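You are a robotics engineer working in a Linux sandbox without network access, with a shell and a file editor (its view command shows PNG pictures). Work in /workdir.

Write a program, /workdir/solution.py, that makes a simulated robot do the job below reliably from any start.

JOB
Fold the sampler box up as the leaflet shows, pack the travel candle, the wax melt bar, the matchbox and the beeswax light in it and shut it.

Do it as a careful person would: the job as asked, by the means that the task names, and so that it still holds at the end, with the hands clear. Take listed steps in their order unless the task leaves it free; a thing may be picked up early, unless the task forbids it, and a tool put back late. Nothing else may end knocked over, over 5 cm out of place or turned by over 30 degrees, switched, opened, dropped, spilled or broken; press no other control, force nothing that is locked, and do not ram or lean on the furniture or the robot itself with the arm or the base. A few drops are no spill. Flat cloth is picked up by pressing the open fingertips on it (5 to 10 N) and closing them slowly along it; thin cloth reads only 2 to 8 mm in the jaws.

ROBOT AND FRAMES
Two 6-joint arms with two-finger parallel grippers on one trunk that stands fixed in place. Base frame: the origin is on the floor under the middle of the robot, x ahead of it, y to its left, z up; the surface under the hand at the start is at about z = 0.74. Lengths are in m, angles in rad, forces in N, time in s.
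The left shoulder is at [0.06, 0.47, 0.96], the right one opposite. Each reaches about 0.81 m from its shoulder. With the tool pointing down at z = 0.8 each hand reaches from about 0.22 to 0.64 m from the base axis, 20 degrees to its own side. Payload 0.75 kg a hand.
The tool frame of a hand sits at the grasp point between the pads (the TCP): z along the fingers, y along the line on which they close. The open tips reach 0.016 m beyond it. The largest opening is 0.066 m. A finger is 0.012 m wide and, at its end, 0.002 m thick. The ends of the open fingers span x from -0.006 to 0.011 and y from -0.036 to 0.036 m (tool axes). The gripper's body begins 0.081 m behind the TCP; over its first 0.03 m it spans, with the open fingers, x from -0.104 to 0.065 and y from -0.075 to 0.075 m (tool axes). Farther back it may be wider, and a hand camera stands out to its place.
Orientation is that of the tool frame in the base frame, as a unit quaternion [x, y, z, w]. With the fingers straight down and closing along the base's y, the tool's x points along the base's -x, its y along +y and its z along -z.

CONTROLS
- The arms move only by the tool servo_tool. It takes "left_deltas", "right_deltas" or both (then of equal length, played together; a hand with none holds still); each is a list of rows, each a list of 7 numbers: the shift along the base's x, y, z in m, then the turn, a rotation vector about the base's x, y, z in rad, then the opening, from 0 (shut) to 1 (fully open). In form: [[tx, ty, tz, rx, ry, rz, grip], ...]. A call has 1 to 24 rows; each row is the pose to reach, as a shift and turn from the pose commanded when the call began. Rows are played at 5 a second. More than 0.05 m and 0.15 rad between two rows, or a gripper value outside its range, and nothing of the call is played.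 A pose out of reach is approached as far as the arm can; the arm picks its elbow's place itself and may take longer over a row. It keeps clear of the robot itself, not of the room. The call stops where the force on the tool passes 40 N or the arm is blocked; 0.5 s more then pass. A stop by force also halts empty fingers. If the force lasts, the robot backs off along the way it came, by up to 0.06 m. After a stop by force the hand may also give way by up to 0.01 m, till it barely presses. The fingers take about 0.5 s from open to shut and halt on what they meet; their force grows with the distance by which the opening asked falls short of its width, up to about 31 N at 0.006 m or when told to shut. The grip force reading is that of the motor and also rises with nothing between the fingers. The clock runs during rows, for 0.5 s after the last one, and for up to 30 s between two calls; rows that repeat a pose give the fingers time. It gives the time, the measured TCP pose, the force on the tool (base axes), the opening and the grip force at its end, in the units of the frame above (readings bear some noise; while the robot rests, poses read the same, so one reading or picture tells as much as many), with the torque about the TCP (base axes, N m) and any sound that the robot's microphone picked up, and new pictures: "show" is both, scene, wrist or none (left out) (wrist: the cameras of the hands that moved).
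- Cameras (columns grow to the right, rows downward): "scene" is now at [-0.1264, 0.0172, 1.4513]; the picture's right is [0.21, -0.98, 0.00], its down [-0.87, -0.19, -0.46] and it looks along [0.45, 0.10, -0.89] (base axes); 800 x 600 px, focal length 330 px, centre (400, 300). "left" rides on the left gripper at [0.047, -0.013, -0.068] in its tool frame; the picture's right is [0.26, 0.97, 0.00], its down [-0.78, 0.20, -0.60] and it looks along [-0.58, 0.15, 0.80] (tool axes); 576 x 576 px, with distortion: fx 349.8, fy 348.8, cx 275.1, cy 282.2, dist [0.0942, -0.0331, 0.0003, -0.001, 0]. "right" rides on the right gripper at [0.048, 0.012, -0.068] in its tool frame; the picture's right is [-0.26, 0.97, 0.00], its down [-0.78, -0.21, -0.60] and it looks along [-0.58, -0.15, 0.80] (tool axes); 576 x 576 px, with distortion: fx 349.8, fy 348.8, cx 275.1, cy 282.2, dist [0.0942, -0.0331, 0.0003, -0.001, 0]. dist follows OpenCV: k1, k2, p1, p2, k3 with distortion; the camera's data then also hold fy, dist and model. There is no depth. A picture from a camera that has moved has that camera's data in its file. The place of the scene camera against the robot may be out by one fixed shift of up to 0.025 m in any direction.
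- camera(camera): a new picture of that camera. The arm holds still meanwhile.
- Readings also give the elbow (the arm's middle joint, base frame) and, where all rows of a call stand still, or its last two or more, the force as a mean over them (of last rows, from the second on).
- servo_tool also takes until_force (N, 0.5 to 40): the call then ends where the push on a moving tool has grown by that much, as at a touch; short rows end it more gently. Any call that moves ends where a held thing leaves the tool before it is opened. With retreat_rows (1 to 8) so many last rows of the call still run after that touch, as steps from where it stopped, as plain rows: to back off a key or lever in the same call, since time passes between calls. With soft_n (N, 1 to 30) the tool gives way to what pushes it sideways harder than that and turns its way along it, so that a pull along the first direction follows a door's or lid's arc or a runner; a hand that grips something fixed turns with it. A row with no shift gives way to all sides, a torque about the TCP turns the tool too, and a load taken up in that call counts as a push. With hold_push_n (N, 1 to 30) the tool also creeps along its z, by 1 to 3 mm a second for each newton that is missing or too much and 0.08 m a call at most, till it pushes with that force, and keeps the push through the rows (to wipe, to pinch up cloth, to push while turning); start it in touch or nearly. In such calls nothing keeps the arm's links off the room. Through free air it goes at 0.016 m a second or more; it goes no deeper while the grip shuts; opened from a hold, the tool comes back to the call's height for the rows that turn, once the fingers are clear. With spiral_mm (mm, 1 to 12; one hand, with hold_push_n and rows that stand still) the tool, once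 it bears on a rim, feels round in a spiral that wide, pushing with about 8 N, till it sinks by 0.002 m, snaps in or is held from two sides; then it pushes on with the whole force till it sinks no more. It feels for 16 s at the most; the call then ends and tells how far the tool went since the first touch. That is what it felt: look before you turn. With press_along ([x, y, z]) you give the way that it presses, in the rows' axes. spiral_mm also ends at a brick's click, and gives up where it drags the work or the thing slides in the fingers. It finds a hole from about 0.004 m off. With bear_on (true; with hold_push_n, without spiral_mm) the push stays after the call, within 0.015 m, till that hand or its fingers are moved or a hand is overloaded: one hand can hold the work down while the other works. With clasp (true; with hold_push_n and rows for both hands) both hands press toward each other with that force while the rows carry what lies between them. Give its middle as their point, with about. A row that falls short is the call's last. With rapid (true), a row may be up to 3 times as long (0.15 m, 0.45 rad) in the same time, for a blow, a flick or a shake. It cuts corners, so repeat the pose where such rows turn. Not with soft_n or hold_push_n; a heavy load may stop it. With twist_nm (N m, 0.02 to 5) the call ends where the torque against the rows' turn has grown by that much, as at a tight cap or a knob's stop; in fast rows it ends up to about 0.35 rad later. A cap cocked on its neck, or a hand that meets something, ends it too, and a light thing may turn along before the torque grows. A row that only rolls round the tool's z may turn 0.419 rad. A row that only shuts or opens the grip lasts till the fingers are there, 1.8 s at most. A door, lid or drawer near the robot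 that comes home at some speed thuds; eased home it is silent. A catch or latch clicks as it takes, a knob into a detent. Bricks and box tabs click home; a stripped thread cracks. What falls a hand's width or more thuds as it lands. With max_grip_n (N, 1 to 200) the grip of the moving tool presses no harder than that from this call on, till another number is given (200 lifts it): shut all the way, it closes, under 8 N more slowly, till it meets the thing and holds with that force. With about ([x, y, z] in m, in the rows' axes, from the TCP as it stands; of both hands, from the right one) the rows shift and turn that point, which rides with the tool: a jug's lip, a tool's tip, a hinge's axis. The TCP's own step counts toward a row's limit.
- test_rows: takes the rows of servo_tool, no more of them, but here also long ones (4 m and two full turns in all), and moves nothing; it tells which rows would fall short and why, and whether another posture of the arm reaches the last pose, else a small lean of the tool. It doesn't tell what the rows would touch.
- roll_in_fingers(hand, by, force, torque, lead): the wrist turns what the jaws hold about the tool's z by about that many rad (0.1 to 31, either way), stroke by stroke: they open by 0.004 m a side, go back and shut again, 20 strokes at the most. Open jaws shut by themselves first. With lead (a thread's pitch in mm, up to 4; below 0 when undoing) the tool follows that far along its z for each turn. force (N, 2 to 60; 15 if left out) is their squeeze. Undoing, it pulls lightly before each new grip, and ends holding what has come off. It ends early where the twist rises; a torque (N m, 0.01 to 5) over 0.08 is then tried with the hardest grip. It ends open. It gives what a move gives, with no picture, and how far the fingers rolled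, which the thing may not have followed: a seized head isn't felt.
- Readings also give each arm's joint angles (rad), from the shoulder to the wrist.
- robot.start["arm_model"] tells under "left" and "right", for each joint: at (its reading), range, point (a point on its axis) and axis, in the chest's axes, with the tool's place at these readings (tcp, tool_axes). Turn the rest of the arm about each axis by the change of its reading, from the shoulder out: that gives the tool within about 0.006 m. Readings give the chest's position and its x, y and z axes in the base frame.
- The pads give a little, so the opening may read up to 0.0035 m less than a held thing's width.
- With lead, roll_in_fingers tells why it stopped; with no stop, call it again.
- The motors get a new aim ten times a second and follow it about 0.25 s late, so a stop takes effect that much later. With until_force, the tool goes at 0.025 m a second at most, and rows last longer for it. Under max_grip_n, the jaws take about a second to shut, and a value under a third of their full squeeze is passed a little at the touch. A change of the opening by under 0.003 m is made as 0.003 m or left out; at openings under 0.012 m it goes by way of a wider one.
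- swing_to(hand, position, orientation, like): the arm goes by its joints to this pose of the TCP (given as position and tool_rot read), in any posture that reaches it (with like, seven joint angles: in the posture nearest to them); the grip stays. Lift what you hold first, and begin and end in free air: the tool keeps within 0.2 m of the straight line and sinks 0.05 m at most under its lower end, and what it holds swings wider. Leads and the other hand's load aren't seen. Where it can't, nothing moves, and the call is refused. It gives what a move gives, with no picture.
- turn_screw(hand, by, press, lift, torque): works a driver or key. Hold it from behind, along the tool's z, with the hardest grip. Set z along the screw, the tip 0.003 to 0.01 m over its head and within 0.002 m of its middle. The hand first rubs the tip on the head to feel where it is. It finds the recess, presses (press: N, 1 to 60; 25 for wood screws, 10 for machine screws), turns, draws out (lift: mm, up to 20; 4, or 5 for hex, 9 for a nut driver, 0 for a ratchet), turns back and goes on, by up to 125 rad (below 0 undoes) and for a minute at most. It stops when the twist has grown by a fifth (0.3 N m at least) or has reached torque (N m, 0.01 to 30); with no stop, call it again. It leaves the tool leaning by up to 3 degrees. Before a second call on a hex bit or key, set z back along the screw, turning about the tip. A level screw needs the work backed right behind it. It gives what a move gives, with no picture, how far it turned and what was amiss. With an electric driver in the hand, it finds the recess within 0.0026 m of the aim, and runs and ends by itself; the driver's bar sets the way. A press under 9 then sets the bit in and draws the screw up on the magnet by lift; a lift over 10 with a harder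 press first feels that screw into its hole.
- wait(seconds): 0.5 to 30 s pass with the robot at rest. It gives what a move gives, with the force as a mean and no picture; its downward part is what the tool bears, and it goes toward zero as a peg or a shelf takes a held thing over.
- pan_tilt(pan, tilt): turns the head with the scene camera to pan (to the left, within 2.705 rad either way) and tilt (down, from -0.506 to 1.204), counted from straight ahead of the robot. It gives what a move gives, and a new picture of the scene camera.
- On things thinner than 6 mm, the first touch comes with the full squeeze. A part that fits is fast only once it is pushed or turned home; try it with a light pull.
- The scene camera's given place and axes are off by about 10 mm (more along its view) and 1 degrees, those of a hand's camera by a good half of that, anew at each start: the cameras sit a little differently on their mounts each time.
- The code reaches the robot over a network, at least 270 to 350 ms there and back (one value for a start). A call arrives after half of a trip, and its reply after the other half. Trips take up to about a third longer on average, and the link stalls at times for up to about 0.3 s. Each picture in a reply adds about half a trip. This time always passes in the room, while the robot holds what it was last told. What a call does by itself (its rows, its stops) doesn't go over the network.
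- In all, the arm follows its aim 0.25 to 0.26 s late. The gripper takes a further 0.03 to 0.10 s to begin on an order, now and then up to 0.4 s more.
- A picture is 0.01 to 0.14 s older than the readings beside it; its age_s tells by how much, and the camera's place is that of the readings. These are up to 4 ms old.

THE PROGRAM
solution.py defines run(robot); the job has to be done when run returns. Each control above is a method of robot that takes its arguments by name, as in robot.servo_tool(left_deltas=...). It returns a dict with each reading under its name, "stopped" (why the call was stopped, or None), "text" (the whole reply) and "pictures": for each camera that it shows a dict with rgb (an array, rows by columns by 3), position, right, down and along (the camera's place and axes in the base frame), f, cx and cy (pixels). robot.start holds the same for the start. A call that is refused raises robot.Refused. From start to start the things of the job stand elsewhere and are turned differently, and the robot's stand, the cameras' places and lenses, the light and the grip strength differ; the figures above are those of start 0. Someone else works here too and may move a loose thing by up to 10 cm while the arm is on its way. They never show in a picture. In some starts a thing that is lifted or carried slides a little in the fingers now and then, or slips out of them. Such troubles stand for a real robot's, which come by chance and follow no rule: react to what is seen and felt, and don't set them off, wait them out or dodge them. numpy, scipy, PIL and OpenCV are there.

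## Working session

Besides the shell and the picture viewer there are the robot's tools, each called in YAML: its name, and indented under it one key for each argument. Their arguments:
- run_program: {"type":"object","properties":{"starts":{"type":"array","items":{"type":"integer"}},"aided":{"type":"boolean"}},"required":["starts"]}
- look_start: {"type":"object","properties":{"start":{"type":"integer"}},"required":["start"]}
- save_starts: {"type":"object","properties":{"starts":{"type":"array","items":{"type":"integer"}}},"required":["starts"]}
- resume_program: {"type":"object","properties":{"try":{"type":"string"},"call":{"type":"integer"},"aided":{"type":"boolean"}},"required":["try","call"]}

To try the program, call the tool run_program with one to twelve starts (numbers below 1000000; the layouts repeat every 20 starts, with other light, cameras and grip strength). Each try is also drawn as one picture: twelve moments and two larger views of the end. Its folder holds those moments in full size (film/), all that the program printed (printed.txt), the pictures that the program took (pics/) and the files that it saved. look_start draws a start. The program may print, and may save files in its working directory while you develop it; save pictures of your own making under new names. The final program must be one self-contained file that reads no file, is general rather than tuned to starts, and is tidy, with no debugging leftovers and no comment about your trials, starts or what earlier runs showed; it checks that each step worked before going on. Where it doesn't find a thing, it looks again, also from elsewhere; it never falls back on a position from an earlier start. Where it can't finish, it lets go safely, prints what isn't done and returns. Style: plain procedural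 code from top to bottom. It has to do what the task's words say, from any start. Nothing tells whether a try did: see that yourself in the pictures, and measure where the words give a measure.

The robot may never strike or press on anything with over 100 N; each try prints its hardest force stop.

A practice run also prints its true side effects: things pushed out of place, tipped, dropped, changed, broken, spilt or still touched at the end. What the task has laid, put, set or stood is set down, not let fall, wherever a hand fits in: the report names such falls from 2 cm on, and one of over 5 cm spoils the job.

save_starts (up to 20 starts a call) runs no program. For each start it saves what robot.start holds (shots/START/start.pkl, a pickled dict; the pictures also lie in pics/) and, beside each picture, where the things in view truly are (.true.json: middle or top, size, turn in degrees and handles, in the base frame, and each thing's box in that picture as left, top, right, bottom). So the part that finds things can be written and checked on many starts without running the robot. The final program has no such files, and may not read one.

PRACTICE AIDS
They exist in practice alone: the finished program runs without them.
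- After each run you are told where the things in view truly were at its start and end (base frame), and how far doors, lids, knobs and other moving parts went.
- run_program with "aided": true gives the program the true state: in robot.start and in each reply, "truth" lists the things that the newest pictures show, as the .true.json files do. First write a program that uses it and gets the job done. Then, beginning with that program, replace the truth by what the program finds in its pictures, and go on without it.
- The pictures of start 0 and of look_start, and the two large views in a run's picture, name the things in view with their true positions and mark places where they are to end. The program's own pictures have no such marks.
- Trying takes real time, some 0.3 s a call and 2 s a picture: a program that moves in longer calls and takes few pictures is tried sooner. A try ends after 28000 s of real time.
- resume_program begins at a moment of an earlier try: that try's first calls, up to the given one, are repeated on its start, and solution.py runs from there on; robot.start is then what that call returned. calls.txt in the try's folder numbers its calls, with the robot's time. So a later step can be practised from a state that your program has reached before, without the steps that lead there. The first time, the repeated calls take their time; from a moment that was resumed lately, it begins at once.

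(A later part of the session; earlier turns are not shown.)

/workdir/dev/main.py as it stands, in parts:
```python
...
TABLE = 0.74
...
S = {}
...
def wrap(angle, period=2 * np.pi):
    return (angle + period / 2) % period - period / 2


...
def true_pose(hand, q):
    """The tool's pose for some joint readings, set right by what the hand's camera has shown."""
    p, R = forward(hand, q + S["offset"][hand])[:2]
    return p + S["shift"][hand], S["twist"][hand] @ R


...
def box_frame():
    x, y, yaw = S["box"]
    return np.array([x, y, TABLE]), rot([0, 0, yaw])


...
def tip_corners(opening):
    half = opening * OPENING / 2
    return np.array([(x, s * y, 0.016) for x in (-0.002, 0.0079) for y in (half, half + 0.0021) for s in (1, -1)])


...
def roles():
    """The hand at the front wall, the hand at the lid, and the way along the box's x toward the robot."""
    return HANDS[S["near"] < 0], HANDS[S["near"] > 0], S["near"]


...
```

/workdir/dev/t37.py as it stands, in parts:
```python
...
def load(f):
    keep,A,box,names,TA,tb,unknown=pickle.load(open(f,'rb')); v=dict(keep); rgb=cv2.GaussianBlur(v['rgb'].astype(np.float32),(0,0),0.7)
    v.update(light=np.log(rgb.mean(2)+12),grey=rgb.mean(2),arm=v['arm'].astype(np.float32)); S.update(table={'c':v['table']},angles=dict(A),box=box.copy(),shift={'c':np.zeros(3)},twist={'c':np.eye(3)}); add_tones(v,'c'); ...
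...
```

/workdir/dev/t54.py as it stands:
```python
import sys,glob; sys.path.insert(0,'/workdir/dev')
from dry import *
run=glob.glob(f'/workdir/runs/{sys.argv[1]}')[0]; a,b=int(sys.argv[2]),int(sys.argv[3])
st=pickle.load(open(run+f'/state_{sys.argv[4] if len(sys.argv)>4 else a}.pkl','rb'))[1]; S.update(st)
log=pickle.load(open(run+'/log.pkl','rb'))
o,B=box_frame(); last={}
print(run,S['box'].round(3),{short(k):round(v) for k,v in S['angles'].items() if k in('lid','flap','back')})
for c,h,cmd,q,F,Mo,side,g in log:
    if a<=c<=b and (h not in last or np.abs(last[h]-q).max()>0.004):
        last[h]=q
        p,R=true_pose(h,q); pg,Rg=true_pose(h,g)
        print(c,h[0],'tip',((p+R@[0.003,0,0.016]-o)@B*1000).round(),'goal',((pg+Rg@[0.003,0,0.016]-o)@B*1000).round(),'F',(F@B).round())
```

View /workdir/runs/122_start43/fit0596l.jpg

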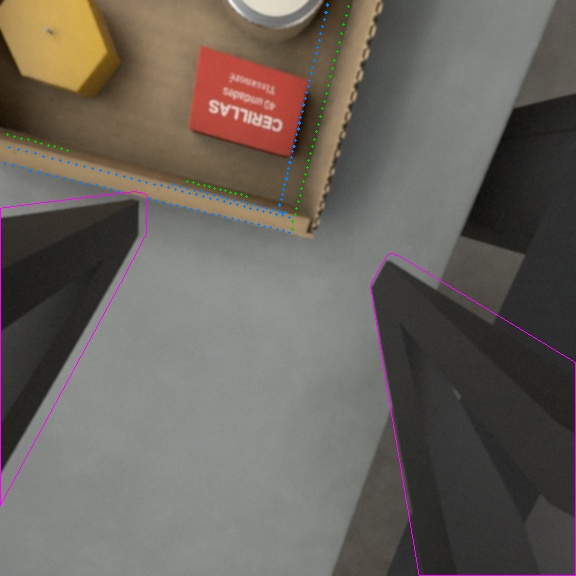

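```bash
cd /workdir/dev; cat > t61.py <<'E'
import sys,glob,re; sys.path.insert(0,'/workdir/dev')
from dry import *
for run in sorted(glob.glob(f'/workdir/runs/{sys.argv[1]}_*')):
    tr=open(run+'/trace.txt').read()
    m=re.search(r'#(\d+) == shut_lid',tr)
    if not m: continue
    k=int(m[1]); sts=sorted(int(re.search(r'state_(\d+)',f)[1]) for f in glob.glob(run+'/state_*.pkl'))
    k=min(s for s in sts if s>=k)
    st=pickle.load(open(run+f'/state_{k}.pkl','rb'))[1]; S.update(st)
    o,B=box_frame(); n=S['near']
    w=re.findall(r'wing([+-])=(\d+)/?(\d*)',tr)
    print(run[-11:],n,{a[:5]:(((np.r_[p[:2],0]-o)@B)[:2]*1000*[n,n]).round().tolist()+[round(np.degrees(wrap(p[2]-S['box'][2],np.pi)))] for a,p in S['items'].items()},[round(S['angles'][('wing',s)]) for s in (n,-n)], tr.strip().split('\n')[-5][-60:])
E
python t61.py 122; sed -n '470,512p' main.py
```

```text
# The box frame lies on the table under the middle of the bottom: y points to the lid, z up.
CARD = 0.0028
SIDE_X, WALL_Y, EAR_Y, WALL_TOP, LID_Y, FLAP_Y, WING_X = 0.0864, 0.0815, 0.0782, 0.1308, 0.1306, 0.2835, 0.0821
SIDE_HEIGHT, WALL_WIDTH = 0.0496, 0.0068


def make_panels():
    """Each panel's parent, hinge point, hinge axis and outline in the flat blank (parents first)."""
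    def mirrored(half):
        return half + [(-x, y) for x, y in half[::-1]]

    panels = {
        "bottom": (None, (0, 0), (1, 0), mirrored([(86.4, -81.5), (86.4, 81.5)])),
        "front": ("bottom", (0, -81.5), (-1, 0), mirrored([(88.2, -130.8), (88.2, -85.5), (86.4, -81.5)])),
        "top": ("front", (0, -130.8), (-1, 0), mirrored([(86, -137.6), (88.2, -130.8)])),
        "inner": ("top", (0, -137.6), (-1, 0), mirrored([(30.1, -185.8), (32.1, -188.8), (63.3, -188.8), (65.3, -185.8),
                                                       (81.2, -185.8), (84.2, -137.6)])),
        "back": ("bottom", (0, 81.5), (1, 0), mirrored([(86.7, 81.5), (86.7, 130.6)])),
        "lid": ("back", (0, 130.6), (1, 0), mirrored([(82.1, 130.6), (82.1, 283.5)])),
        "flap": ("lid", (0, 283.5), (1, 0), mirrored([(77.8, 283.5), (65.7, 324.9)])),
    }
    for s in (1, -1):
        for name, parent, point, axis, outline in (
                ("side", "bottom", (86.4, 0), (0, -s), [(86.4, -78.2), (136, -78.2), (136, 78.2), (86.4, 78.2)]),
                ("front ear", ("side", s), (0, -78.2), (-1, 0), [(90.1, -139.4), (123.9, -139.4), (134.1, -119.4), (134.1, -78.2), (90.1, -78.2)]),
                ("back ear", ("side", s), (0, 78.2), (1, 0), [(90.1, 78.2), (134.1, 78.2), (134.1, 114.6), (124, 134.5), (90.1, 134.5)]),
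                ("wing", "lid", (82.1, 0), (0, -s), [(82.1, 136), (90, 138.2), (96, 141.9), (106.8, 152.7), (115.8, 166.9), (123.3, 182.2),
                                                     (123.3, 261.3), (82.1, 277.8)])):
            panels[name, s] = (parent, (s * point[0], point[1]), axis, [(s * x, y) for x, y in outline][::s])
    return {name: dict(parent=parent, point=np.r_[np.array(point) / 1000, CARD / 2], axis=np.r_[axis, 0.0], outline=np.array(outline) / 1000)
            for name, (parent, point, axis, outline) in panels.items()}


PANELS = make_panels()
NAMES = list(PANELS)
EARS = list(product(("front ear", "back ear"), (1, -1)))
LOCKED = {"front": 89.4, "top": 84.0, "inner": 95.5, ("side", 1): 89.0, ("side", -1): 89.0, ("front ear", 1): 89.6, ("front ear", -1): 89.6}

BACK_UP = {"back": 89.5, ("back ear", 1): 89.5, ("back ear", -1): 89.5}


def make_edges():Traceback (most recent call last):
  File "/workdir/dev/t61.py", line 7, in <module>
    k=int(m[1]); sts=sorted(int(re.search(r'state_(\d+)',f)[1]) for f in glob.glob(run+'/state_*.pkl'))
                     ~~~~~~^^^^^^^^^^^^^^^^^^^^^^^^^^^^^^^^^^^^^^^^^^^^^^^^^^^^^^^^^^^^^^^^^^^^^^^^^^^^
  File "/workdir/dev/t61.py", line 7, in <genexpr>
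    k=int(m[1]); sts=sorted(int(re.search(r'state_(\d+)',f)[1]) for f in glob.glob(run+'/state_*.pkl'))
                                ~~~~~~~~~~~~~~~~~~~~~~~~~~~^^^
TypeError: 'NoneType' object is not subscriptable
```

```bash
cd /workdir/dev; sed -i "s#glob.glob(run+'/state_\*.pkl')#glob.glob(run+'/state_[0-9]*.pkl')#" t61.py; python t61.py 122; python t61.py 118 | cut -c1-200
```

```text
122_start29 1 {'wax m': [-35.0, 36.0, 1], 'match': [45.0, -37.0, 0], 'trave': [34.0, 24.0, 0], 'beesw': [-43.0, -34.0, -89]} [96, 94] #644 look l 0.84 r=(0 -1 -0) d=(-1 1 -2) lid=92/92  
122_start37 1 {'wax m': [-31.0, 33.0, 0], 'match': [41.0, -31.0, 0], 'trave': [40.0, 26.0, -2], 'beesw': [-44.0, -31.0, 88]} [90, 92] 2 look l 0.85 r=(-0 -1 -0) d=(-3 -2 3) lid=89/93 T:bear+=90 
122_start38 1 {'wax m': [-33.0, 30.0, 0], 'match': [35.0, -41.0, 0], 'trave': [39.0, 23.0, 0], 'beesw': [-45.0, -31.0, 30]} [91, 91] #618 look l 0.91 r=(-1 -1 -0) d=(-1 -2 -5) lid=94/94  
122_start39 1 {'wax m': [-29.0, 29.0, 0], 'match': [45.0, -38.0, -3], 'trave': [44.0, 27.0, 0], 'beesw': [-41.0, -33.0, -90]} [91, 96] #794 look l 0.89 r=(0 -1 -0) d=(-3 -3 0) lid=88/92  
122_start41 -1 {'wax m': [-32.0, 37.0, -1], 'match': [39.0, -33.0, -1], 'trave': [44.0, 21.0, -1], 'beesw': [-43.0, -29.0, 32]} [89, 93] #727 look r 0.87 r=(-0 -0 0) d=(1 4 1) lid=93/92  
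122_start43 1 {'wax m': [-33.0, 30.0, 0], 'match': [42.0, -39.0, 0], 'trave': [40.0, 24.0, -4], 'beesw': [-45.0, -35.0, 89]} [99, 94] 0.87 r=(-0 -0 0) d=(-0 -3 0) lid=86/87 T:bear+=89 wing+=102 
122_start46 1 {'wax m': [-37.0, 29.0, 1], 'match': [37.0, -39.0, 0], 'trave': [39.0, 24.0, 1], 'beesw': [-41.0, -33.0, -89]} [91, 92] 9 look l 0.94 r=(-0 -1 0) d=(-1 -1 -4) lid=93/95 T:bear+=89 
122_start48 1 {'wax m': [-31.0, 32.0, 0], 'match': [38.0, -37.0, 0], 'trave': [39.0, 19.0, 0], 'beesw': [-44.0, -36.0, -24]} [93, 88] #739 find_box 0.69 (341 183 218) 
122_start50 1 {'wax m': [-37.0, 30.0, -1], 'match': [34.0, -40.0, -1], 'trave': [39.0, 24.0, -1], 'beesw': [-40.0, -37.0, 29]} [100, 92] 692 look l 0.89 r=(-1 0 -0) d=(-1 1 3) lid=87/92 T:bear+=90 
122_start53 1 {'wax m': [-33.0, 33.0, -1], 'match': [41.0, -35.0, 1], 'trave': [39.0, 22.0, 1], 'beesw': [-46.0, -36.0, 34]} [93, 91] #584 look l 0.87 r=(-0 0 0) d=(0 -4 -0) lid=88/92  
122_start54 -1 {'wax m': [-33.0, 33.0, 0], 'match': [38.0, -34.0, 0], 'trave': [44.0, 24.0, 0], 'beesw': [-41.0, -34.0, -87]} [94, 92] 99 look r 0.86 r=(0 -1 -0) d=(-1 1 -4) lid=91/93 T:bear-=90 
118_start21 -1 {'wax m': [-27.0, 34.0, -1], 'match': [44.0, -39.0, -1], 'trave': [43.0, 23.0, -1], 'beesw': [-41.0, -28.0, 26]} [92, 91] #657 look r 0.90 r=(0 -0 -0) d=(2 5 -2) lid=91/95  
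118_start24 1 {'wax m': [-29.0, 34.0, -1], 'match': [44.0, -32.0, 1], 'trave': [43.0, 24.0, 1], 'beesw': [-43.0, -32.0, -89]} [93, 96] #589 look l 0.87 r=(-0 -1 0) d=(-4 -2 -0) lid=93/92  
118_start25 1 {'wax m': [-30.0, 32.0, 1], 'match': [46.0, -33.0, 1], 'trave': [41.0, 27.0, -4], 'beesw': [-48.0, -30.0, 31]} [92, 90] 23 look l 0.84 r=(-0 0 -0) d=(-0 -2 5) lid=89/92 T:bear+=90 
118_start27 1 {'wax m': [-33.0, 29.0, 0], 'match': [41.0, -40.0, -1], 'trave': [41.0, 26.0, -1], 'beesw': [-43.0, -36.0, 30]} [89, 90] #644 look l 0.89 r=(-0 0 0) d=(-0 -2 1) lid=90/92  
118_start32 -1 {'wax m': [-40.0, 36.0, 0], 'match': [39.0, -36.0, 0], 'trave': [38.0, 25.0, 0], 'beesw': [-43.0, -31.0, 30]} [97, 90] #658 look r 0.91 r=(0 -1 -0) d=(-3 1 -4) lid=91/92  
118_start36 1 {'wax m': [-32.0, 35.0, 1], 'match': [36.0, -32.0, 0], 'trave': [40.0, 25.0, 1], 'beesw': [-44.0, -29.0, 88]} [92, 92] 613 look l 0.90 r=(-0 0 0) d=(0 -2 -1) lid=92/92 T:bear+=90 
118_start38 1 {'wax m': [-37.0, 27.0, 1], 'match': [37.0, -41.0, -1], 'trave': [41.0, 24.0, 0], 'beesw': [-45.0, -35.0, 27]} [91, 93] #640 find_box 0.63 (449 40 154) 
```

```bash
cd /workdir/dev; cat > t62.py <<'E'
import sys,glob,re; sys.path.insert(0,'/workdir/dev')
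from dry import *
x=pickle.load(open('/workdir/runs/122_start43/state_596.pkl','rb'))
print(type(x),len(x),x[0] if len(str(x[0]))<300 else str(x[0])[:300]); st=x[1]; print(st.keys())
print(str(st.get('reply',{}).get('truth'))[:1500])
E
python t62.py; ls ../runs/122_start43/pics | tail -12; ls ../runs/122_start43/views | tail; grep -n "truth" tr.py | head
```

```text
<class 'tuple'> 2 596
dict_keys(['clicks', 'arm', 'offset', 'shift', 'twist', 'goal', 'command', 'side', 'grip', 'mount', 'given', 'holding', 'load', 'locked', 'table', 'scene', 'items', 'packed', 'fallen', 'angles', 'box', 'near', 'room', 'busy'])
None
673_scene.json
673_scene.png
675_left.json
675_left.png
686_left.json
686_left.png
693_scene.json
693_scene.png
695_left.json
695_left.png
697_scene.json
697_scene.png
0556l.pkl
0564l.pkl
0567r.pkl
0570l.pkl
0578r.pkl
0593r.pkl
0596l.pkl
0616l.pkl
0627l.pkl
0636l.pkl
11:def truth(): return {x['name'].replace('sampler box ',''):x for x in S['reply'].get('truth',[])}
12:def true_angles(): t=truth(); return {k:t[v]['now'] for k,v in TRUE.items() if v in t}
13:def true_box(): t=truth().get('sampler box'); return t and np.r_[t['centre'][:2],np.radians(t['yaw'])]
15:    t=truth()
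70:    p=O['find_item'](view,name,guess,reach); t=truth().get(name); e=''
```

```bash
cd /workdir/dev; cat tr.py | cut -c1-240; cat ../runs/122_start43/printed.txt | grep -n "find_item\|matchbox" | tail -12 | cut -c1-200
```

```text
"""dev only: tracing wrappers round main.py"""
import sys,os,glob,pickle,time,traceback
import main as M
from main import *
def short(n): return n if isinstance(n,str) else n[0].replace('front ','f').replace('back ','b')+('+' if n[1]>0 else '-')
TRUE={'front':'front wall','top':'wall top','inner':'inner wall','back':'back wall','lid':'lid','flap':'lid flap'}
for s,w in ((1,'right'),(-1,'left')):
    TRUE.update({('side',s):w+' side',('front ear',s):w+' front ear',('back ear',s):w+' back ear',('wing',s):w+' lid wing'})
D=dict(calls=0,shown={},loud=set(),quiet=False,t0=time.time(),save=True)
def fm(v,n=1): return '('+' '.join(f'{a:.{n}f}' for a in v)+')'
def truth(): return {x['name'].replace('sampler box ',''):x for x in S['reply'].get('truth',[])}
def true_angles(): t=truth(); return {k:t[v]['now'] for k,v in TRUE.items() if v in t}
def true_box(): t=truth().get('sampler box'); return t and np.r_[t['centre'][:2],np.radians(t['yaw'])]
def tstr():
    t=truth()
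    if not t: return ''
    A=true_angles(); s=' '.join(f'{short(k)}={v:.0f}' for k,v in A.items() if abs(D['shown'].get(k,0)-v)>1.5); D['shown'].update({k:v for k,v in A.items() if abs(D['shown'].get(k,0)-v)>1.5})
    b=t.get('sampler box')
    if b:
        now=np.r_[np.array(b['centre'])*1000-[0,0,741],b['yaw']]
        if np.abs(wrap(now-D.get('box',0),360)).max()>2 or b['tilt']: s+=f" box={fm(now,0)}"+(f" tilt={b['tilt']}" if b['tilt'] else ''); D['box']=now
    return s and 'T:'+s
def inbox(p): o,B=box_frame(); return fm((p-o)@B*1000,0)
def say(*a): print(f"#{D['calls']}",*a,flush=True,file=None if D.get('print') else open('trace.txt','a'))
M.print=lambda *a:(print(*a),say(*a))
def caller(k=2): f=sys._getframe(k); return f.f_code.co_name
O={k:getattr(M,k) for k in('call','read_box','best_fit','push','find_item','find_box','attempt','fit_mount','shut_fingers','calibrate')}
def call(name,**a):
    r=O['call'](name,**a); D['calls']+=1
    for l in r['text'].split('\n'):
        if 'heard' in l: say(l[:60])
    if name=='servo_tool':
        for h in HANDS:
            F=np.array(r[h+'_contact_force']); m=np.linalg.norm(F); D.setdefault('log',[]).append((D['calls'],h,S['command'][h],joints(h),F,np.array(r[h+'_moment']),S['side'][h],S['goal'][h]))
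            if m>D.get('force',30):
                f=sys._getframe(1)
                while f.f_back and f.f_code.co_name in('drive','push','settle','travel','shut_fingers'): f=f.f_back
                say('F',h[0],f'{m:.0f}',fm(F,0),f'{f.f_code.co_name}:{f.f_lineno}',*([fm((pose(h)[0]-S['holding'][h][0][0])*1000),fm(S['side'][h],0)] if h in S['holding'] else []))
    if r.get('stopped') and name=='servo_tool': say('STOP',r['stopped'][:70])
    return r
def best_fit(*a):
    r=O['best_fit'](*a); D.setdefault('fits',[]).extend([r]*(len(a)<5)); return r
def draw(view,x,angles,tag):
    im=(255*(view['rgb'][:,:,::-1]/255.)**0.8).astype(np.uint8).copy()
    cv2.drawContours(im,cv2.findContours(view['arm'].astype(np.uint8),cv2.RETR_LIST,cv2.CHAIN_APPROX_NONE)[0],-1,(255,0,255),1)
    e=visible_edges(corrected(view,x),angles)
    for u,c in zip(e['pixel'],e['crease']): cv2.circle(im,tuple(u.round().astype(int)),1,(255,128,0) if c else (0,200,0),-1)
    cv2.imwrite(f"fit{tag}.jpg",im)
def read_box(hand,view,unknown=None,first=False):
    box,A=S['box'].copy(),dict(S['angles']); t0=time.time(); D['fits']=[]; ok=O['read_box'](hand,view,unknown,first); x,angles,counts,_=max(D['fits'],key=merit); names=list(unknown or {}); TA=true_angles()
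    if not D['quiet'] or not ok or names:
        say(f"look {hand[0]} {share_found(counts):.2f}"+('' if ok else ' FAILED'),f"r={fm(np.degrees(x[:3]),0)} d={fm(x[3:6]*1000,0)}",
          ' '.join(f"{short(k)}={angles.get(k,0):.0f}"+(f"/{TA[k]:.0f}" if k in TA else '')+(f"[{counts[family([k]),0].sum():.0f}]" if counts[family([k]),0].sum()<20 else '') for k in names),
          (D['shown'].update({k:TA[k] for k in names if k in TA}) or tstr()),f'{time.time()-t0:.0f}s'*(time.time()-t0>12),*[f'!{short(k)}={angles.get(k,0):.0f}/{v:.0f}' for k,v in TA.items() if k not in names and abs(angles.get(k,0)-v)>5])
    save(D['calls'])
    new=S['box']; S['box']=box; tag=f"{D['calls']:04d}{hand[0]}"; draw(view,x,angles,tag); S['box']=new
    keep={k:v for k,v in view.items() if k in('rgb','p','R','focal','centre','dist','tcp')}; keep['arm']=view['arm'].astype(np.uint8); keep['table']=S['table'].get(hand)
    os.makedirs('views',exist_ok=True); pickle.dump((keep,A,box,names,TA,true_box(),unknown),open(f"views/{tag}.pkl",'wb'))
    return ok
def rep(h,tag=''):
    r=S['reply']; p,R=pose(h)
    say(tag,h[0],f"tip={inbox(p+R@[0.003,0,0.016])} miss={fm((p-goal(h)[0])@box_frame()[1]*1000,0)} F={fm(np.array(r[h+'_contact_force'])@box_frame()[1],0)} w={r[h+'_width']*1000:.0f}",tstr())
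def push(hand,stroke,**o):
    who=caller()
    if who not in D['loud']: return O['push'](hand,stroke,**o)
    n=D.get('chunk',99)
    for k in range(0,len(stroke),n):
        O['push'](hand,stroke[k:k+n],**o); r=S['reply']; O['call']('camera',camera=D.get('camera',hand)); D['calls']+=1; rep(hand,who)
def find_item(view,name,guess,reach):
    p=O['find_item'](view,name,guess,reach); t=truth().get(name); e=''
    if t and p is not None: e='err '+fm((p[:2]-t['centre'][:2])*1000,0)+f" {np.degrees(wrap(p[2]-np.radians(t['yaw']),np.radians(ITEMS[name]['period']))):.0f}"
    if p is None or not D['quiet']: say('spy',name.split()[-1],p is not None and fm(p[:2]*1000,0),e)
    return p
def find_box(view,*a):
    p,s=O['find_box'](view,*a); say(f'find_box {s:.2f}',fm(p*[1000,1000,57.3],0),tstr()); return p,s
def fit_mount(*a):
    r=O['fit_mount'](*a); say(f'mount {r[1]:.2f}'); return r
def calibrate(sights):
    O['calibrate'](sights); h=sights[-1][0]; o,B=box_frame(); tb=true_box()
    say('cal',h[0],fm(np.degrees(S['offset'][h])),'res',*[fm((true_pose(k,q)[0]-o-B@p)*1000,0) for k,q,p,R in sights if k==h and len(sights)%6==0],tb is not None and fm(np.r_[(S['box']-tb)[:2]*1000,np.degrees(wrap(S['box'][2]-tb[2]))]))
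def save(tag):
    pickle.dump((D['calls'],{k:(v.astype(np.float16) if k in('room','busy') else v) for k,v in S.items() if k not in('robot','reply')}),open(f"state_{tag}.pkl",'wb'))
def attempt(robot,step,*a):
    save(D['calls']); say('==',step.__name__,*a,f"t={S['reply']['time']:.0f} real={time.time()-D['t0']:.0f}"); return O['attempt'](robot,step,*a)
for k in O: setattr(M,k,globals().get(k) if k!='shut_fingers' else O[k])
def resume(robot,run,tag):
    S.update(robot=robot,reply=robot.start,clicks=0,load=None,table={},scene=np.zeros(6),items={},near=1); st=pickle.load(open((glob.glob(f'/workdir/runs/{run}') or sorted(glob.glob(f'/workdir/runs/{run}*')))[0]+f'/state_{tag}.pkl','rb'))
    if isinstance(st,dict): st=(st['calls'],{k:v for k,v in st.items() if k not in('table',)})
    D['calls']=st[0]; S.update(offset=dict.fromkeys(HANDS,np.zeros(6)),locked=st[1]['angles'].get('inner',0)>85); S.update(st[1]); S['angles'].update(LOCKED if S['locked'] else {}); return roles()
def peek(tag='',cam='scene'): call('camera',camera=cam); say(tag,tstr())
def sync(): call('camera',camera='scene'); S['angles'].update(true_angles())
def mark(tag): save(tag); say('saved',tag)
def steps(robot,first,last=99):
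    for _,*st in M.STEPS[first:last]:
        if not attempt(robot,*st): return False
    return True
def guarded(fn):
    def run(robot):
        try: fn(robot)
        except Exception as e: print('ERR',repr(e),[f'{t.name}:{t.lineno}' for t in traceback.extract_tb(e.__traceback__)][1:7])
        mark('z'); pickle.dump(D.get('log'),open('log.pkl','wb'))
    return run
def auto(robot,*cands):
    """resume from whichever (run, call) has the present robot time"""
    for run,c in cands:
        d=sorted(glob.glob(f'/workdir/runs/{run}'))[0]
        t=[float(l.split()[1]) for l in open(d+'/calls.txt') if l.split()[0]==str(c)]
        if t and abs(t[0]-robot.start['time'])<1.2:
            r=resume(robot,run,c); S.setdefault('packed',set(ITEMS) if 'back' in S['angles'] else set()); S.setdefault('fallen',set()); say('resumed',run,c); return (run,c)+r
    raise RuntimeError(f"no candidate for {robot.start['time']}")
```

View /workdir/runs/122_start43/fit0616l.jpg

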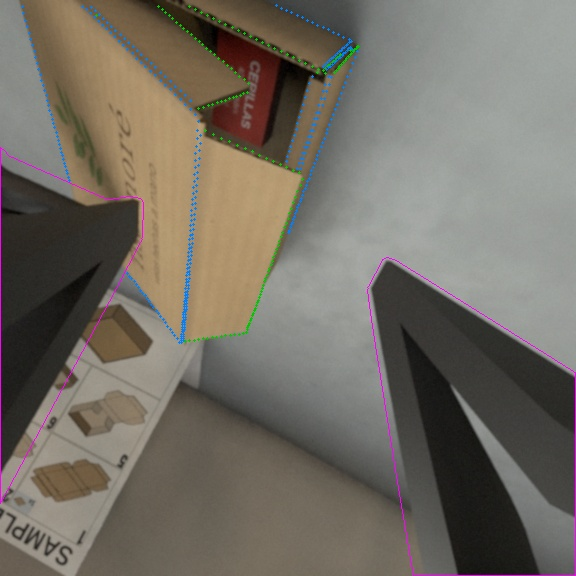

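```bash
cd /workdir/dev; cat > t63.py <<'E'
import sys,glob,re; sys.path.insert(0,'/workdir/dev')
from dry import *
for run in sorted(glob.glob(f'/workdir/runs/122_*')+glob.glob(f'/workdir/runs/118_*')):
    tr=open(run+'/trace.txt').read()
    m=re.findall(r'#(\d+) look . [\d.]+ .*lid=(\d+)/(\d+)',tr)
    if not m or 'packed and shut' not in tr: continue
    k=int(m[-1][0])
    sts=sorted(int(re.search(r'state_(\d+)',f)[1]) for f in glob.glob(run+'/state_[0-9]*.pkl'))
    k0=max(s for s in sts if s<k)
    st=pickle.load(open(run+f'/state_{k0}.pkl','rb'))[1]; S.update(st)
    o,B=box_frame(); f=roles()[0]
    log=pickle.load(open(run+'/log.pkl','rb'))
    best=None
    for c,h,cmd,q,F,Mo,side,g in log:
        if k0<=c<=k and h==f:
            p,R=true_pose(h,q); low=(p+tip_corners(0.5)@R.T)[:,2].min()-TABLE
            if best is None or low<best[0]: best=low,c,(F@B).round()
    print(run[-11:],round(best[0]*1000,1),best[1:],m[-1])
E
python t63.py; grep -n "" ../runs/122_start48/trace.txt | sed -n '/shut_lid/,$p' | cut -c1-200 | head -30; python t54.py 122_start48 613 640 613 | cut -c1-200 | head -30
```

```text
118_start21 48.4 (650, array([-3., -7.,  6.])) ('657', '91', '95')
118_start24 48.2 (582, array([ 4., -7.,  5.])) ('589', '93', '92')
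118_start25 46.5 (616, array([ 3., -6.,  3.])) ('623', '89', '92')
118_start27 47.2 (637, array([ 3., -5.,  2.])) ('644', '90', '92')
118_start32 50.9 (651, array([-4., -6.,  3.])) ('658', '91', '92')
118_start36 48.4 (606, array([ 1., -1.,  2.])) ('613', '92', '92')
122_start29 47.4 (637, array([ 4., -8.,  3.])) ('644', '92', '92')
122_start37 48.3 (615, array([ 4., -8.,  4.])) ('622', '89', '93')
122_start38 50.2 (611, array([-2.,  2.,  8.])) ('618', '94', '94')
122_start39 46.7 (787, array([ 4., -6.,  2.])) ('794', '88', '92')
122_start41 47.6 (720, array([-3., -8.,  3.])) ('727', '93', '92')
122_start43 55.9 (628, array([ 4., -6.,  1.])) ('636', '86', '87')
122_start46 51.5 (572, array([ 5., -8.,  9.])) ('579', '93', '95')
122_start50 48.3 (685, array([ 3., -7.,  4.])) ('692', '87', '92')
122_start53 48.0 (577, array([ 2., -7.,  4.])) ('584', '88', '92')
122_start54 49.2 (592, array([-4., -7.,  4.])) ('599', '91', '93')
65:#573 == shut_lid t=1283 real=1787
66:#588 look r 0.97 r=(-1 -0 -1) d=(-3 4 1) back=0/0 lid=0/-0 T:front=89 fear-=90 box=(395 3 0 180) 
67:#599 look r 1.00 r=(0 0 -0) d=(-0 3 2) flap=61/62  
68:#613 look r 0.94 r=(-0 -0 1) d=(-2 -4 -2) back=16 lid=15/16 T:top=84 inner=95 flap=59 box=(396 6 0 179) 
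69:#627 swing_lid r tip=(-45 39 144) miss=(-20 12 18) F=(4 17 13) w=0 T:lid=72 bear+=98 box=(416 27 0 -172)
70:#632 swing_lid r tip=(-27 2 91) miss=(-3 1 1) F=(5 6 2) w=0 T:back=32 lid=58 bear+=84 box=(382 122 0 -160)
71:#634 look l 0.54 FAILED r=(0 -0 1) d=(14 6 3) lid=59/58 flap=60/59   !back=89/32 !bear+=90/84
72:#634 find_box 0.41 (445 -4 198) 
73:#634 look l 0.45 FAILED r=(-0 -0 -3) d=(17 13 -4) lid=64/58 flap=60/59   !back=90/32 !bear+=90/84
74:#636 look l 0.54 FAILED r=(-0 0 -1) d=(13 13 1) lid=63/58 flap=63/59   !back=89/32 !bear+=90/84
75:#636 find_box 0.46 (441 -5 198) 
76:#636 look l 0.45 FAILED r=(0 -0 -3) d=(18 1 4) lid=63/58 flap=59/59   !back=89/32 !bear+=90/84
77:#638 look l 0.56 FAILED r=(0 -0 -1) d=(15 10 1) lid=60/58 flap=49/59   !back=89/32 !bear+=90/84
78:#638 find_box 0.44 (443 -3 198) 
79:#638 look l 0.47 FAILED r=(-0 -0 -3) d=(15 14 -2) lid=63/58 flap=58/59   !back=90/32 !bear+=89/84
80:#638 shut lid: the box is not seen
81:#642 find_box 0.14 (501 16 188) T: box=(375 136 0 -159)
82:#642 find_box 0.31 (380 126 194) 
83:#642 find_box 0.34 (409 116 167) 
84:#642 find_box 0.35 (377 126 192) 
85:#642 find_box 0.33 (394 80 194) 
86:#642 find_box 0.46 (415 25 194) 
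87:#642 find_box 0.56 (449 6 188) 
88:#642 find_box 0.55 (480 -14 168) 
89:#642 find_box 0.56 (449 6 188) 
90:#644 find_box 0.56 (449 6 188) 
91:#647 look r 0.00 FAILED r=(0 0 0) d=(0 0 0) back=94[0] lid=19/39[0]  
92:#647 find_box 0.06 (549 1 169) 
93:#647 look r 0.02 FAILED r=(0 0 -0) d=(2 -2 0) back=72[1] lid=56/39[1]  
94:#649 look r 0.01 FAILED r=(-0 0 0) d=(-0 -0 -0) back=67/19[0] lid=92[0]  
/workdir/runs/122_start48 [0.395 0.007 3.137] {'flap': 59, 'back': 16, 'lid': 15}
614 l tip [  51. -107.  120.] goal [  51. -106.  123.] F [ 4. -4.  0.]
614 r tip [117. 226. 173.] goal [115. 226. 173.] F [-3. -3. -0.]
615 l tip [ 60. -81. 119.] goal [ 60. -80. 122.] F [ 4. -5.  1.]
617 l tip [ 78. -38.  80.] goal [ 77. -37.  80.] F [-1.  1.  1.]
618 l tip [ 76. -37.  72.] goal [ 77. -37.  71.] F [ 4. -4.  2.]
619 l tip [ 76. -36.  36.] goal [ 77. -37.  35.] F [ 2. -4.  4.]
620 l tip [ 74. -35.  36.] goal [ 76. -36.  36.] F [ 3. -3.  4.]
620 r tip [117. 227. 173.] goal [115. 226. 173.] F [-1. -3. -1.]
621 l tip [ 78. -37.  35.] goal [ 83. -47.  18.] F [-2.  9. 16.]
622 l tip [ 78. -38.  35.] goal [ 83. -47.  18.] F [-1.  5. 18.]
622 r tip [-34. 280. 104.] goal [-36. 283. 100.] F [-1. -0.  2.]
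623 r tip [-34. 281.  54.] goal [-36. 283.  48.] F [4. 0. 2.]
624 l tip [ 78. -38.  35.] goal [ 83. -47.  18.] F [-1.  5. 17.]
624 r tip [-36. 233.  44.] goal [-36. 233.  48.] F [5. 1. 3.]
625 r tip [-36. 231.  47.] goal [-36. 233.  48.] F [-5.  1. -5.]
626 l tip [ 75. -41.  35.] goal [ 84. -46.  19.] F [-3. -2. 17.]
626 r tip [-55.  36. 144.] goal [-34.  24. 126.] F [ 4. 17. 13.]
628 l tip [ 75. -78.  79.] goal [ 76. -78.  80.] F [-3.  4. -3.]
628 r tip [-39.  23. 131.] goal [-34.  24. 126.] F [2. 2. 3.]
629 l tip [   6. -231.  126.] goal [   5. -230.  126.] F [ 1.  0. -4.]
630 l tip [ -12. -264.  132.] goal [ -13. -264.  132.] F [ 6. -2.  0.]
631 r tip [-37.  -1.  91.] goal [-34.  -3.  90.] F [5. 6. 2.]
633 l tip [  68. -106.  154.] goal [  69. -104.  154.] F [ 3. -5.  1.]
633 r tip [-38.  -3.  92.] goal [-34.  -3.  90.] F [4. 5. 3.]
635 l tip [  80. -116.  190.] goal [  79. -118.  191.] F [-3.  5. -1.]
635 r tip [-38.  -4.  91.] goal [-34.  -3.  90.] F [1. 1. 1.]
637 l tip [  74. -114.  171.] goal [  74. -111.  173.] F [ 2. -2.  1.]
639 l tip [  70. -113.  235.] goal [  74. -114.  231.] F [-0. -0. -4.]
639 r tip [-38.  -4.  88.] goal [-34.  -3.  90.] F [0. 1. 1.]
```

```bash
cd /workdir/dev; sed -n '/^def roll(/,/^def seat/p' main_v7.py; grep -n "ease_tabs" main_v7.py; sed -n '/^def ease_tabs(/,/^def [a-z_]*(/p' main_v7.py | head -30; sed -n '/== lock_front/,$p' ../runs/122_start20/trace.txt | grep -v "find_box\|spy" | cut -c1-170 | head -40; for r in ../runs/122_* ../runs/118_*; do echo -n "${r: -11} "; sed -n '/== shut_lid/,$p' $r/trace.txt | grep -o "back=[0-9/]* lid=[0-9/-]*" | sed -n 2p | tr '\n' ' '; grep swing_lid $r/trace.txt | head -1 | cut -c18-130; echo; done | grep -v '^$'
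```

```text
def roll(hand, helper):
    """Hold the front wall up with one finger and bring the inner wall down against the ears with the other.

    Where the tabs do not click under the pinching fingers, the other hand helps."""
    start, n = S["angles"]["front"], S["near"]

    def behind(front, gap=0.0):
        return pad(spot("front", np.array([-0.022 * n, 0.012 - WALL_TOP, -gap]), {"front": front}), slant(0, 50, n * X), 1, -Y)

    def astride(lean_by, y, z):
        angle = np.radians(lean_by)
        width = (y + 0.083) / np.cos(angle) if lean_by >= 0 else (y + 0.083) * np.cos(angle) + (z - 0.051) * np.sin(angle)
        return pad(np.array([-0.022 * n, y, z]), slant(0, lean_by, n * X), max(0, width / OPENING), Y)

    def go(keys, force, **options):
        push(hand, [(astride(lean_by, y / 1000, z / 1000), force) for lean_by, y, z in keys], **options)

    travel(hand, behind(start, 0.015)[:2], 1)
    settle(hand, behind(start, 0.008)[:2], 0.002)
    push(hand, [(behind(front), k * Y) for k, front in zip(np.linspace(0, 1, 7), np.linspace(start, 87, 7))])
    go([(43, -46, 74), (36, -45, 65), (28, -44, 59), (20, -43, 53)], 0.5 * Y - UP)
    go([(12, -43, 47), (5, -44, 41)], 0.5 * Y - 2 * UP)
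    go([(0, -46, 36), (-3, -49, 31)], 0.5 * Y - 3 * UP)
    let_go(mm(0, 60, 90))
    go([(-4, -51, 27), (-5, -54, 23), (-6, -57, 20), (-6, -60, 17)], -2 * UP)
    go([(-6, -64, 16), (-6, -68, 15)], -0.5 * UP)
    go([(-6, -72, 15), (-5, -80, 15)] + [(-5, -83, 15)] * 6, 0 * UP)
    go([(-2, -83, 13), (2, -83, 11), (2, -83, 11)], -6 * UP)
    go([(2, -83, 11)] * 5, -8 * UP, max_grip_n=5)
    if not S["clicks"]:
        ease_tabs(hand, helper)
    p, R = pose(hand)
    push(hand, [((p, R, opening), 0 * UP) for opening in (0.2, 0.3, 0.5, 0.75, 1, 1)], max_grip_n=200)
    withdraw(hand, 0.08 * UP)
    S["angles"].update(LOCKED)


def ease_tabs(hand, helper):
    """Bear on the pinched wall with the other hand, and open and shut the fingers so that the tabs slide over their slots."""
    (p, R), (origin, axes), n = pose(hand), box_frame(), S["near"]
    S["box"] = S["box"] + axes[:, 1] * ((p - origin) @ axes[:, 1] + EAR_Y)
    S["angles"].update(LOCKED, top=65.0, inner=115.0)
    ridge, inward, p = mm(68 * n, -77, 52), slant(-28 * n, -8, Y), np.r_[p[:2], TABLE + 0.031]

    def bear(*forces):
        push(helper, [(at(ridge, inward), -force * UP) for force in forces])

    travel(helper, at(mm(100 * n, 40, 70), lean(90, -40)), 0, 0.08)
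    travel(helper, at(mm(85 * n, -30, 85), inward), 0, 0.08)
    look(helper)
    travel(helper, at(ridge + 0.018 * UP, inward), 0, 0.085)
    settle(helper, at(ridge + 0.008 * UP, inward))
    for force in (4, 6, 2, 4):
        bear(0, 1, 1)
        push(hand, [((p + 0.004 * axes[:, 1], R, 0.3), 0 * UP)] * 5, max_grip_n=200)
        bear(4, 8, 13, 13, 13, 13, 13, 6, 0, 0, force, force)
        if S["clicks"]:
            break
        push(hand, [((p, R, 0), 0 * UP)] * 10, max_grip_n=7)
        bear(7, 10, 13, 13, 13, 13, 13)
    withdraw(helper, 0.03 * UP)
    travel(helper, at(mm(100 * n, 40, 70), slant(-28 * n, -20, Y)), 0, 0.08)


def seat(hand):
1145:        ease_tabs(hand, helper)
1152:def ease_tabs(hand, helper):
def ease_tabs(hand, helper):
    """Bear on the pinched wall with the other hand, and open and shut the fingers so that the tabs slide over their slots."""
    (p, R), (origin, axes), n = pose(hand), box_frame(), S["near"]
    S["box"] = S["box"] + axes[:, 1] * ((p - origin) @ axes[:, 1] + EAR_Y)
    S["angles"].update(LOCKED, top=65.0, inner=115.0)
    ridge, inward, p = mm(68 * n, -77, 52), slant(-28 * n, -8, Y), np.r_[p[:2], TABLE + 0.031]

    def bear(*forces):
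        push(helper, [(at(ridge, inward), -force * UP) for force in forces])

    travel(helper, at(mm(100 * n, 40, 70), lean(90, -40)), 0, 0.08)
    travel(helper, at(mm(85 * n, -30, 85), inward), 0, 0.08)
    look(helper)
    travel(helper, at(ridge + 0.018 * UP, inward), 0, 0.085)
    settle(helper, at(ridge + 0.008 * UP, inward))
    for force in (4, 6, 2, 4):
        bear(0, 1, 1)
        push(hand, [((p + 0.004 * axes[:, 1], R, 0.3), 0 * UP)] * 5, max_grip_n=200)
        bear(4, 8, 13, 13, 13, 13, 13, 6, 0, 0, force, force)
        if S["clicks"]:
            break
        push(hand, [((p, R, 0), 0 * UP)] * 10, max_grip_n=7)
        bear(7, 10, 13, 13, 13, 13, 13)
    withdraw(helper, 0.03 * UP)
    travel(helper, at(mm(100 * n, 40, 70), slant(-28 * n, -20, Y)), 0, 0.08)


def seat(hand):
#281 == lock_front t=612 real=829
#294 look l 0.95 r=(0 0 0) d=(-0 1 2) front=0/0 top=0/-0 inner=0  
#304 look l 0.94 r=(0 0 -0) d=(2 3 2) front=0/0 top=3/3 inner=0/-2 T: box=(407 -24 0 180) 14s
#314 look l 0.93 r=(0 -0 0) d=(-0 2 2) front=28/28 top=11/9 inner=0/1  
#321 look l 0.92 r=(0 -0 -0) d=(0 -1 -1) front=50/51 top=31/34 inner=27/22  
#339 look l 0.91 r=(1 0 1) d=(-5 -4 1) front=52/52 top=35/40 inner=68/63 T: box=(412 -25 1 179) 15s !fear+=90/84
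#339 lock front: the front wall has sprung open
#356 look l 0.94 r=(-0 -0 0) d=(0 -2 1) front=51/52 top=38/40 inner=64/63  
#366 STOP stopped in row 1 (left hand): the held thing left the tool; the comman
#376 look l 0.89 r=(-1 -0 1) d=(-2 -2 -2) front=49/52 top=63/39 inner=45/67   !fear+=90/84
#376 lock front: the front wall has sprung open
#393 look l 0.93 r=(-0 -0 0) d=(1 0 1) front=49/52 top=55/39 inner=53/67 T: box=(411 -28 0 178) 
#400 STOP stopped in row 5 (left hand): the held thing left the tool; the comman
#400 lock front: the move was stopped: stopped in row 5 (left hand): the held thing left the tool; the commanded pose is now the measured one
#417 look l 0.94 r=(0 0 0) d=(0 -2 0) front=50/52 top=46/40 inner=62/67  
#426 STOP stopped in row 5 (left hand): the held thing left the tool; the comman
#428 STOP stopped in row 3 (left hand): the held thing left the tool; the comman
#438 look l 0.88 r=(-0 -0 0) d=(-4 -5 -1) front=48/52 top=66/39 inner=44/69   !fear+=89/84
#438 lock front: the front wall has sprung open
#455 look l 0.91 r=(0 0 0) d=(0 0 1) front=49/52 top=57/39 inner=53/69  
#463 STOP stopped in row 5 (left hand): the held thing left the tool; the comman
#465 STOP stopped in row 3 (left hand): the held thing left the tool; the comman
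#475 look l 0.94 r=(0 0 1) d=(-3 -9 0) front=51/52 top=44/39 inner=67/70 T: box=(415 -21 1 177)  !fear+=89/84
#475 lock front: the front wall has sprung open
#475 == recover t=1097 real=1496
#479 Not done: rolling the front wall, folding the lid's wings and flap, packing the wax melt bar, packing the matchbox, packing the travel candle, packing the beeswax li
#480  
#480 saved z
122_start20 
122_start29 back=17 lid=11/11 tip=(-23 22 128) miss=(0 0 2) F=(5 5 3) w=0 T:back=90 lid=29 box=(404 16 0 -174)
122_start37 back=18 lid=14/14 tip=(-36 29 127) miss=(-1 1 1) F=(6 5 3) w=0 T:lid=45 bear-=89 box=(397 9 0 -180)
122_start38 back=19/18 lid=12/12 tip=(-32 28 128) miss=(1 1 1) F=(5 5 3) w=0 T:lid=37 bear-=90 box=(398 3 0 -180)
122_start39 back=21 lid=9/10 tip=(-40 24 126) miss=(-3 0 -0) F=(4 4 4) w=0 T:back=90 lid=35 box=(379 14 0 -180)
122_start41 back=20/19 lid=10/12 tip=(38 27 128) miss=(2 1 2) F=(-4 6 2) w=0 T:lid=37 bear+=90 box=(377 -3 2 2) tilt=1
122_start43 back=17 lid=15/15 tip=(-23 28 128) miss=(-0 1 2) F=(5 5 3) w=0 T:back=90 lid=39 box=(400 4 3 179) tilt=2
122_start46 back=16 lid=15/15 tip=(-38 32 132) miss=(-14 9 6) F=(2 14 8) w=0 T:lid=59 bear+=97 bear-=99 box=(409 18 1 -177)
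122_start48 back=16 lid=15/16 tip=(-45 39 144) miss=(-20 12 18) F=(4 17 13) w=0 T:lid=72 bear+=98 box=(416 27 0 -172)
122_start50 back=19/18 lid=12/13 tip=(-39 23 127) miss=(-2 -1 1) F=(5 5 2) w=0 T:lid=33 box=(387 20 0 -176)
122_start53 back=90 lid=59 tip=(-38 25 127) miss=(-2 -1 1) F=(6 5 2) w=0 T:lid=28 bear-=90 box=(401 21 0 -174)
122_start54 back=20 lid=12/13 tip=(37 28 127) miss=(3 2 1) F=(-5 6 3) w=0 T:lid=36 bear+=90 box=(391 -12 1 0)
118_start20 
118_start21 back=20 lid=8/8 
118_start24 back=18 lid=15/15 
118_start25 back=20/19 lid=9/10 
118_start27 back=19/19 lid=14/14 
118_start29 
118_start32 back=20 lid=12/12 
118_start35 
118_start36 back=20 lid=11/12 
118_start37 
118_start38 back=16 lid=16/17 
118_start39 
```

```bash
cd /workdir/dev; cat t55.py; python t55.py; sed -n '358,383p' main.py
```

```text
import sys; sys.path.insert(0,'/workdir/dev')
from dry import *
patch(); detail('travel','push','settle','clamp','unclamp'); LIM.update(railx=0.17,table=0.03,hands=0.05); LIM['card ']=0.004; LIM['pitch']=0.3
M.pushing=lambda h,w,*a:true_pose(h,solve(h,S['goal'][h],*w[:2])[0])+w[2:]
for st in (2,):
    print('start',st)
    f,b,n=dry(st); S["box"]=station(PACKING_AT); S['locked']=True
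    S['angles'].update(LOCKED); S['angles'].update({('back ear',1):88,('back ear',-1):88,('wing',1):90,('wing',-1):90,'flap':58,'back':17,'lid':15})
    park(f,b); LOG.clear()
    T('shut',M.shut_lid)
start 2
   travel l  | hands=41(rail/d405 3/4 travel:1789)
   settle l  | hands=37(rail/d405 1/2 settle:1790)
   push l  | hands=37(rail/d405 0/6 push:1792)
   push l  | hands=45(rail/d405 4/5 push:996)
   push r  | hands=45(rail/d405 0/4 push:996)
shut | 
def block(near, far):
    """Points along the edges of a block between two rectangles, each given as x from, x to, y from, y to and z in mm."""
    ends = [[(x0, y0, z), (x1, y0, z), (x1, y1, z), (x0, y1, z)] for x0, x1, y0, y1, z in (near, far)]
    return np.linspace(*np.array(ends) / 1000, 10).reshape(-1, 3)


FINGER = [block((-2, 7.9, 0, 2.1, 16), (-26, 22, 5, 28, -50)), block((-24, 24, 4, 25, -44), (-30, 30, 4, 25, -56)),
          block((-30, 30, 4, 25, -56), (-22, 22, 3, 24, -81))]
PALM = [block((-26, 26, -76, 76, -81), (-26, 26, -76, 76, -108)), block((-48, 28, -28, 28, -92), (-48, 28, -28, 28, -200)),
        block((26, 65, -24, 24, -76), (26, 65, -24, 24, -102)), block((-130, -48, -22, 22, -100), (-130, -48, -22, 22, -148))]


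def arm_parts(hand, fingers_only=False):
    """Convex pieces that cover an arm, as points in the base frame."""
    q, half = joints(hand), S["reply"][hand + "_width"] / 2
    p, R = true_pose(hand, q)
    parts = [(points + [0, half, 0]) * [1, s, 1] for points in FINGER for s in (1, -1)]
    if S["load"] and S["load"]["hand"] == hand:
        long, wide = 1000 * ITEMS[S["load"]["name"]]["radius"], 500 * S["load"]["width"]
        parts.append(block((-long, long, -wide, wide, -2), (-long, long, -wide, wide, 21)))
    parts = [p + points @ R.T for points in parts + ([] if fingers_only else PALM)]
    shoulder, elbow, wrist = forward(hand, q)[2][[1, 2, 4]]
    cube = block((-40, 40, -40, 40, -40), (-40, 40, -40, 40, 40))
    return parts + ([] if fingers_only else [np.vstack([cube + a, cube + b]) for a, b in ((shoulder, elbow), (elbow, wrist))])
```

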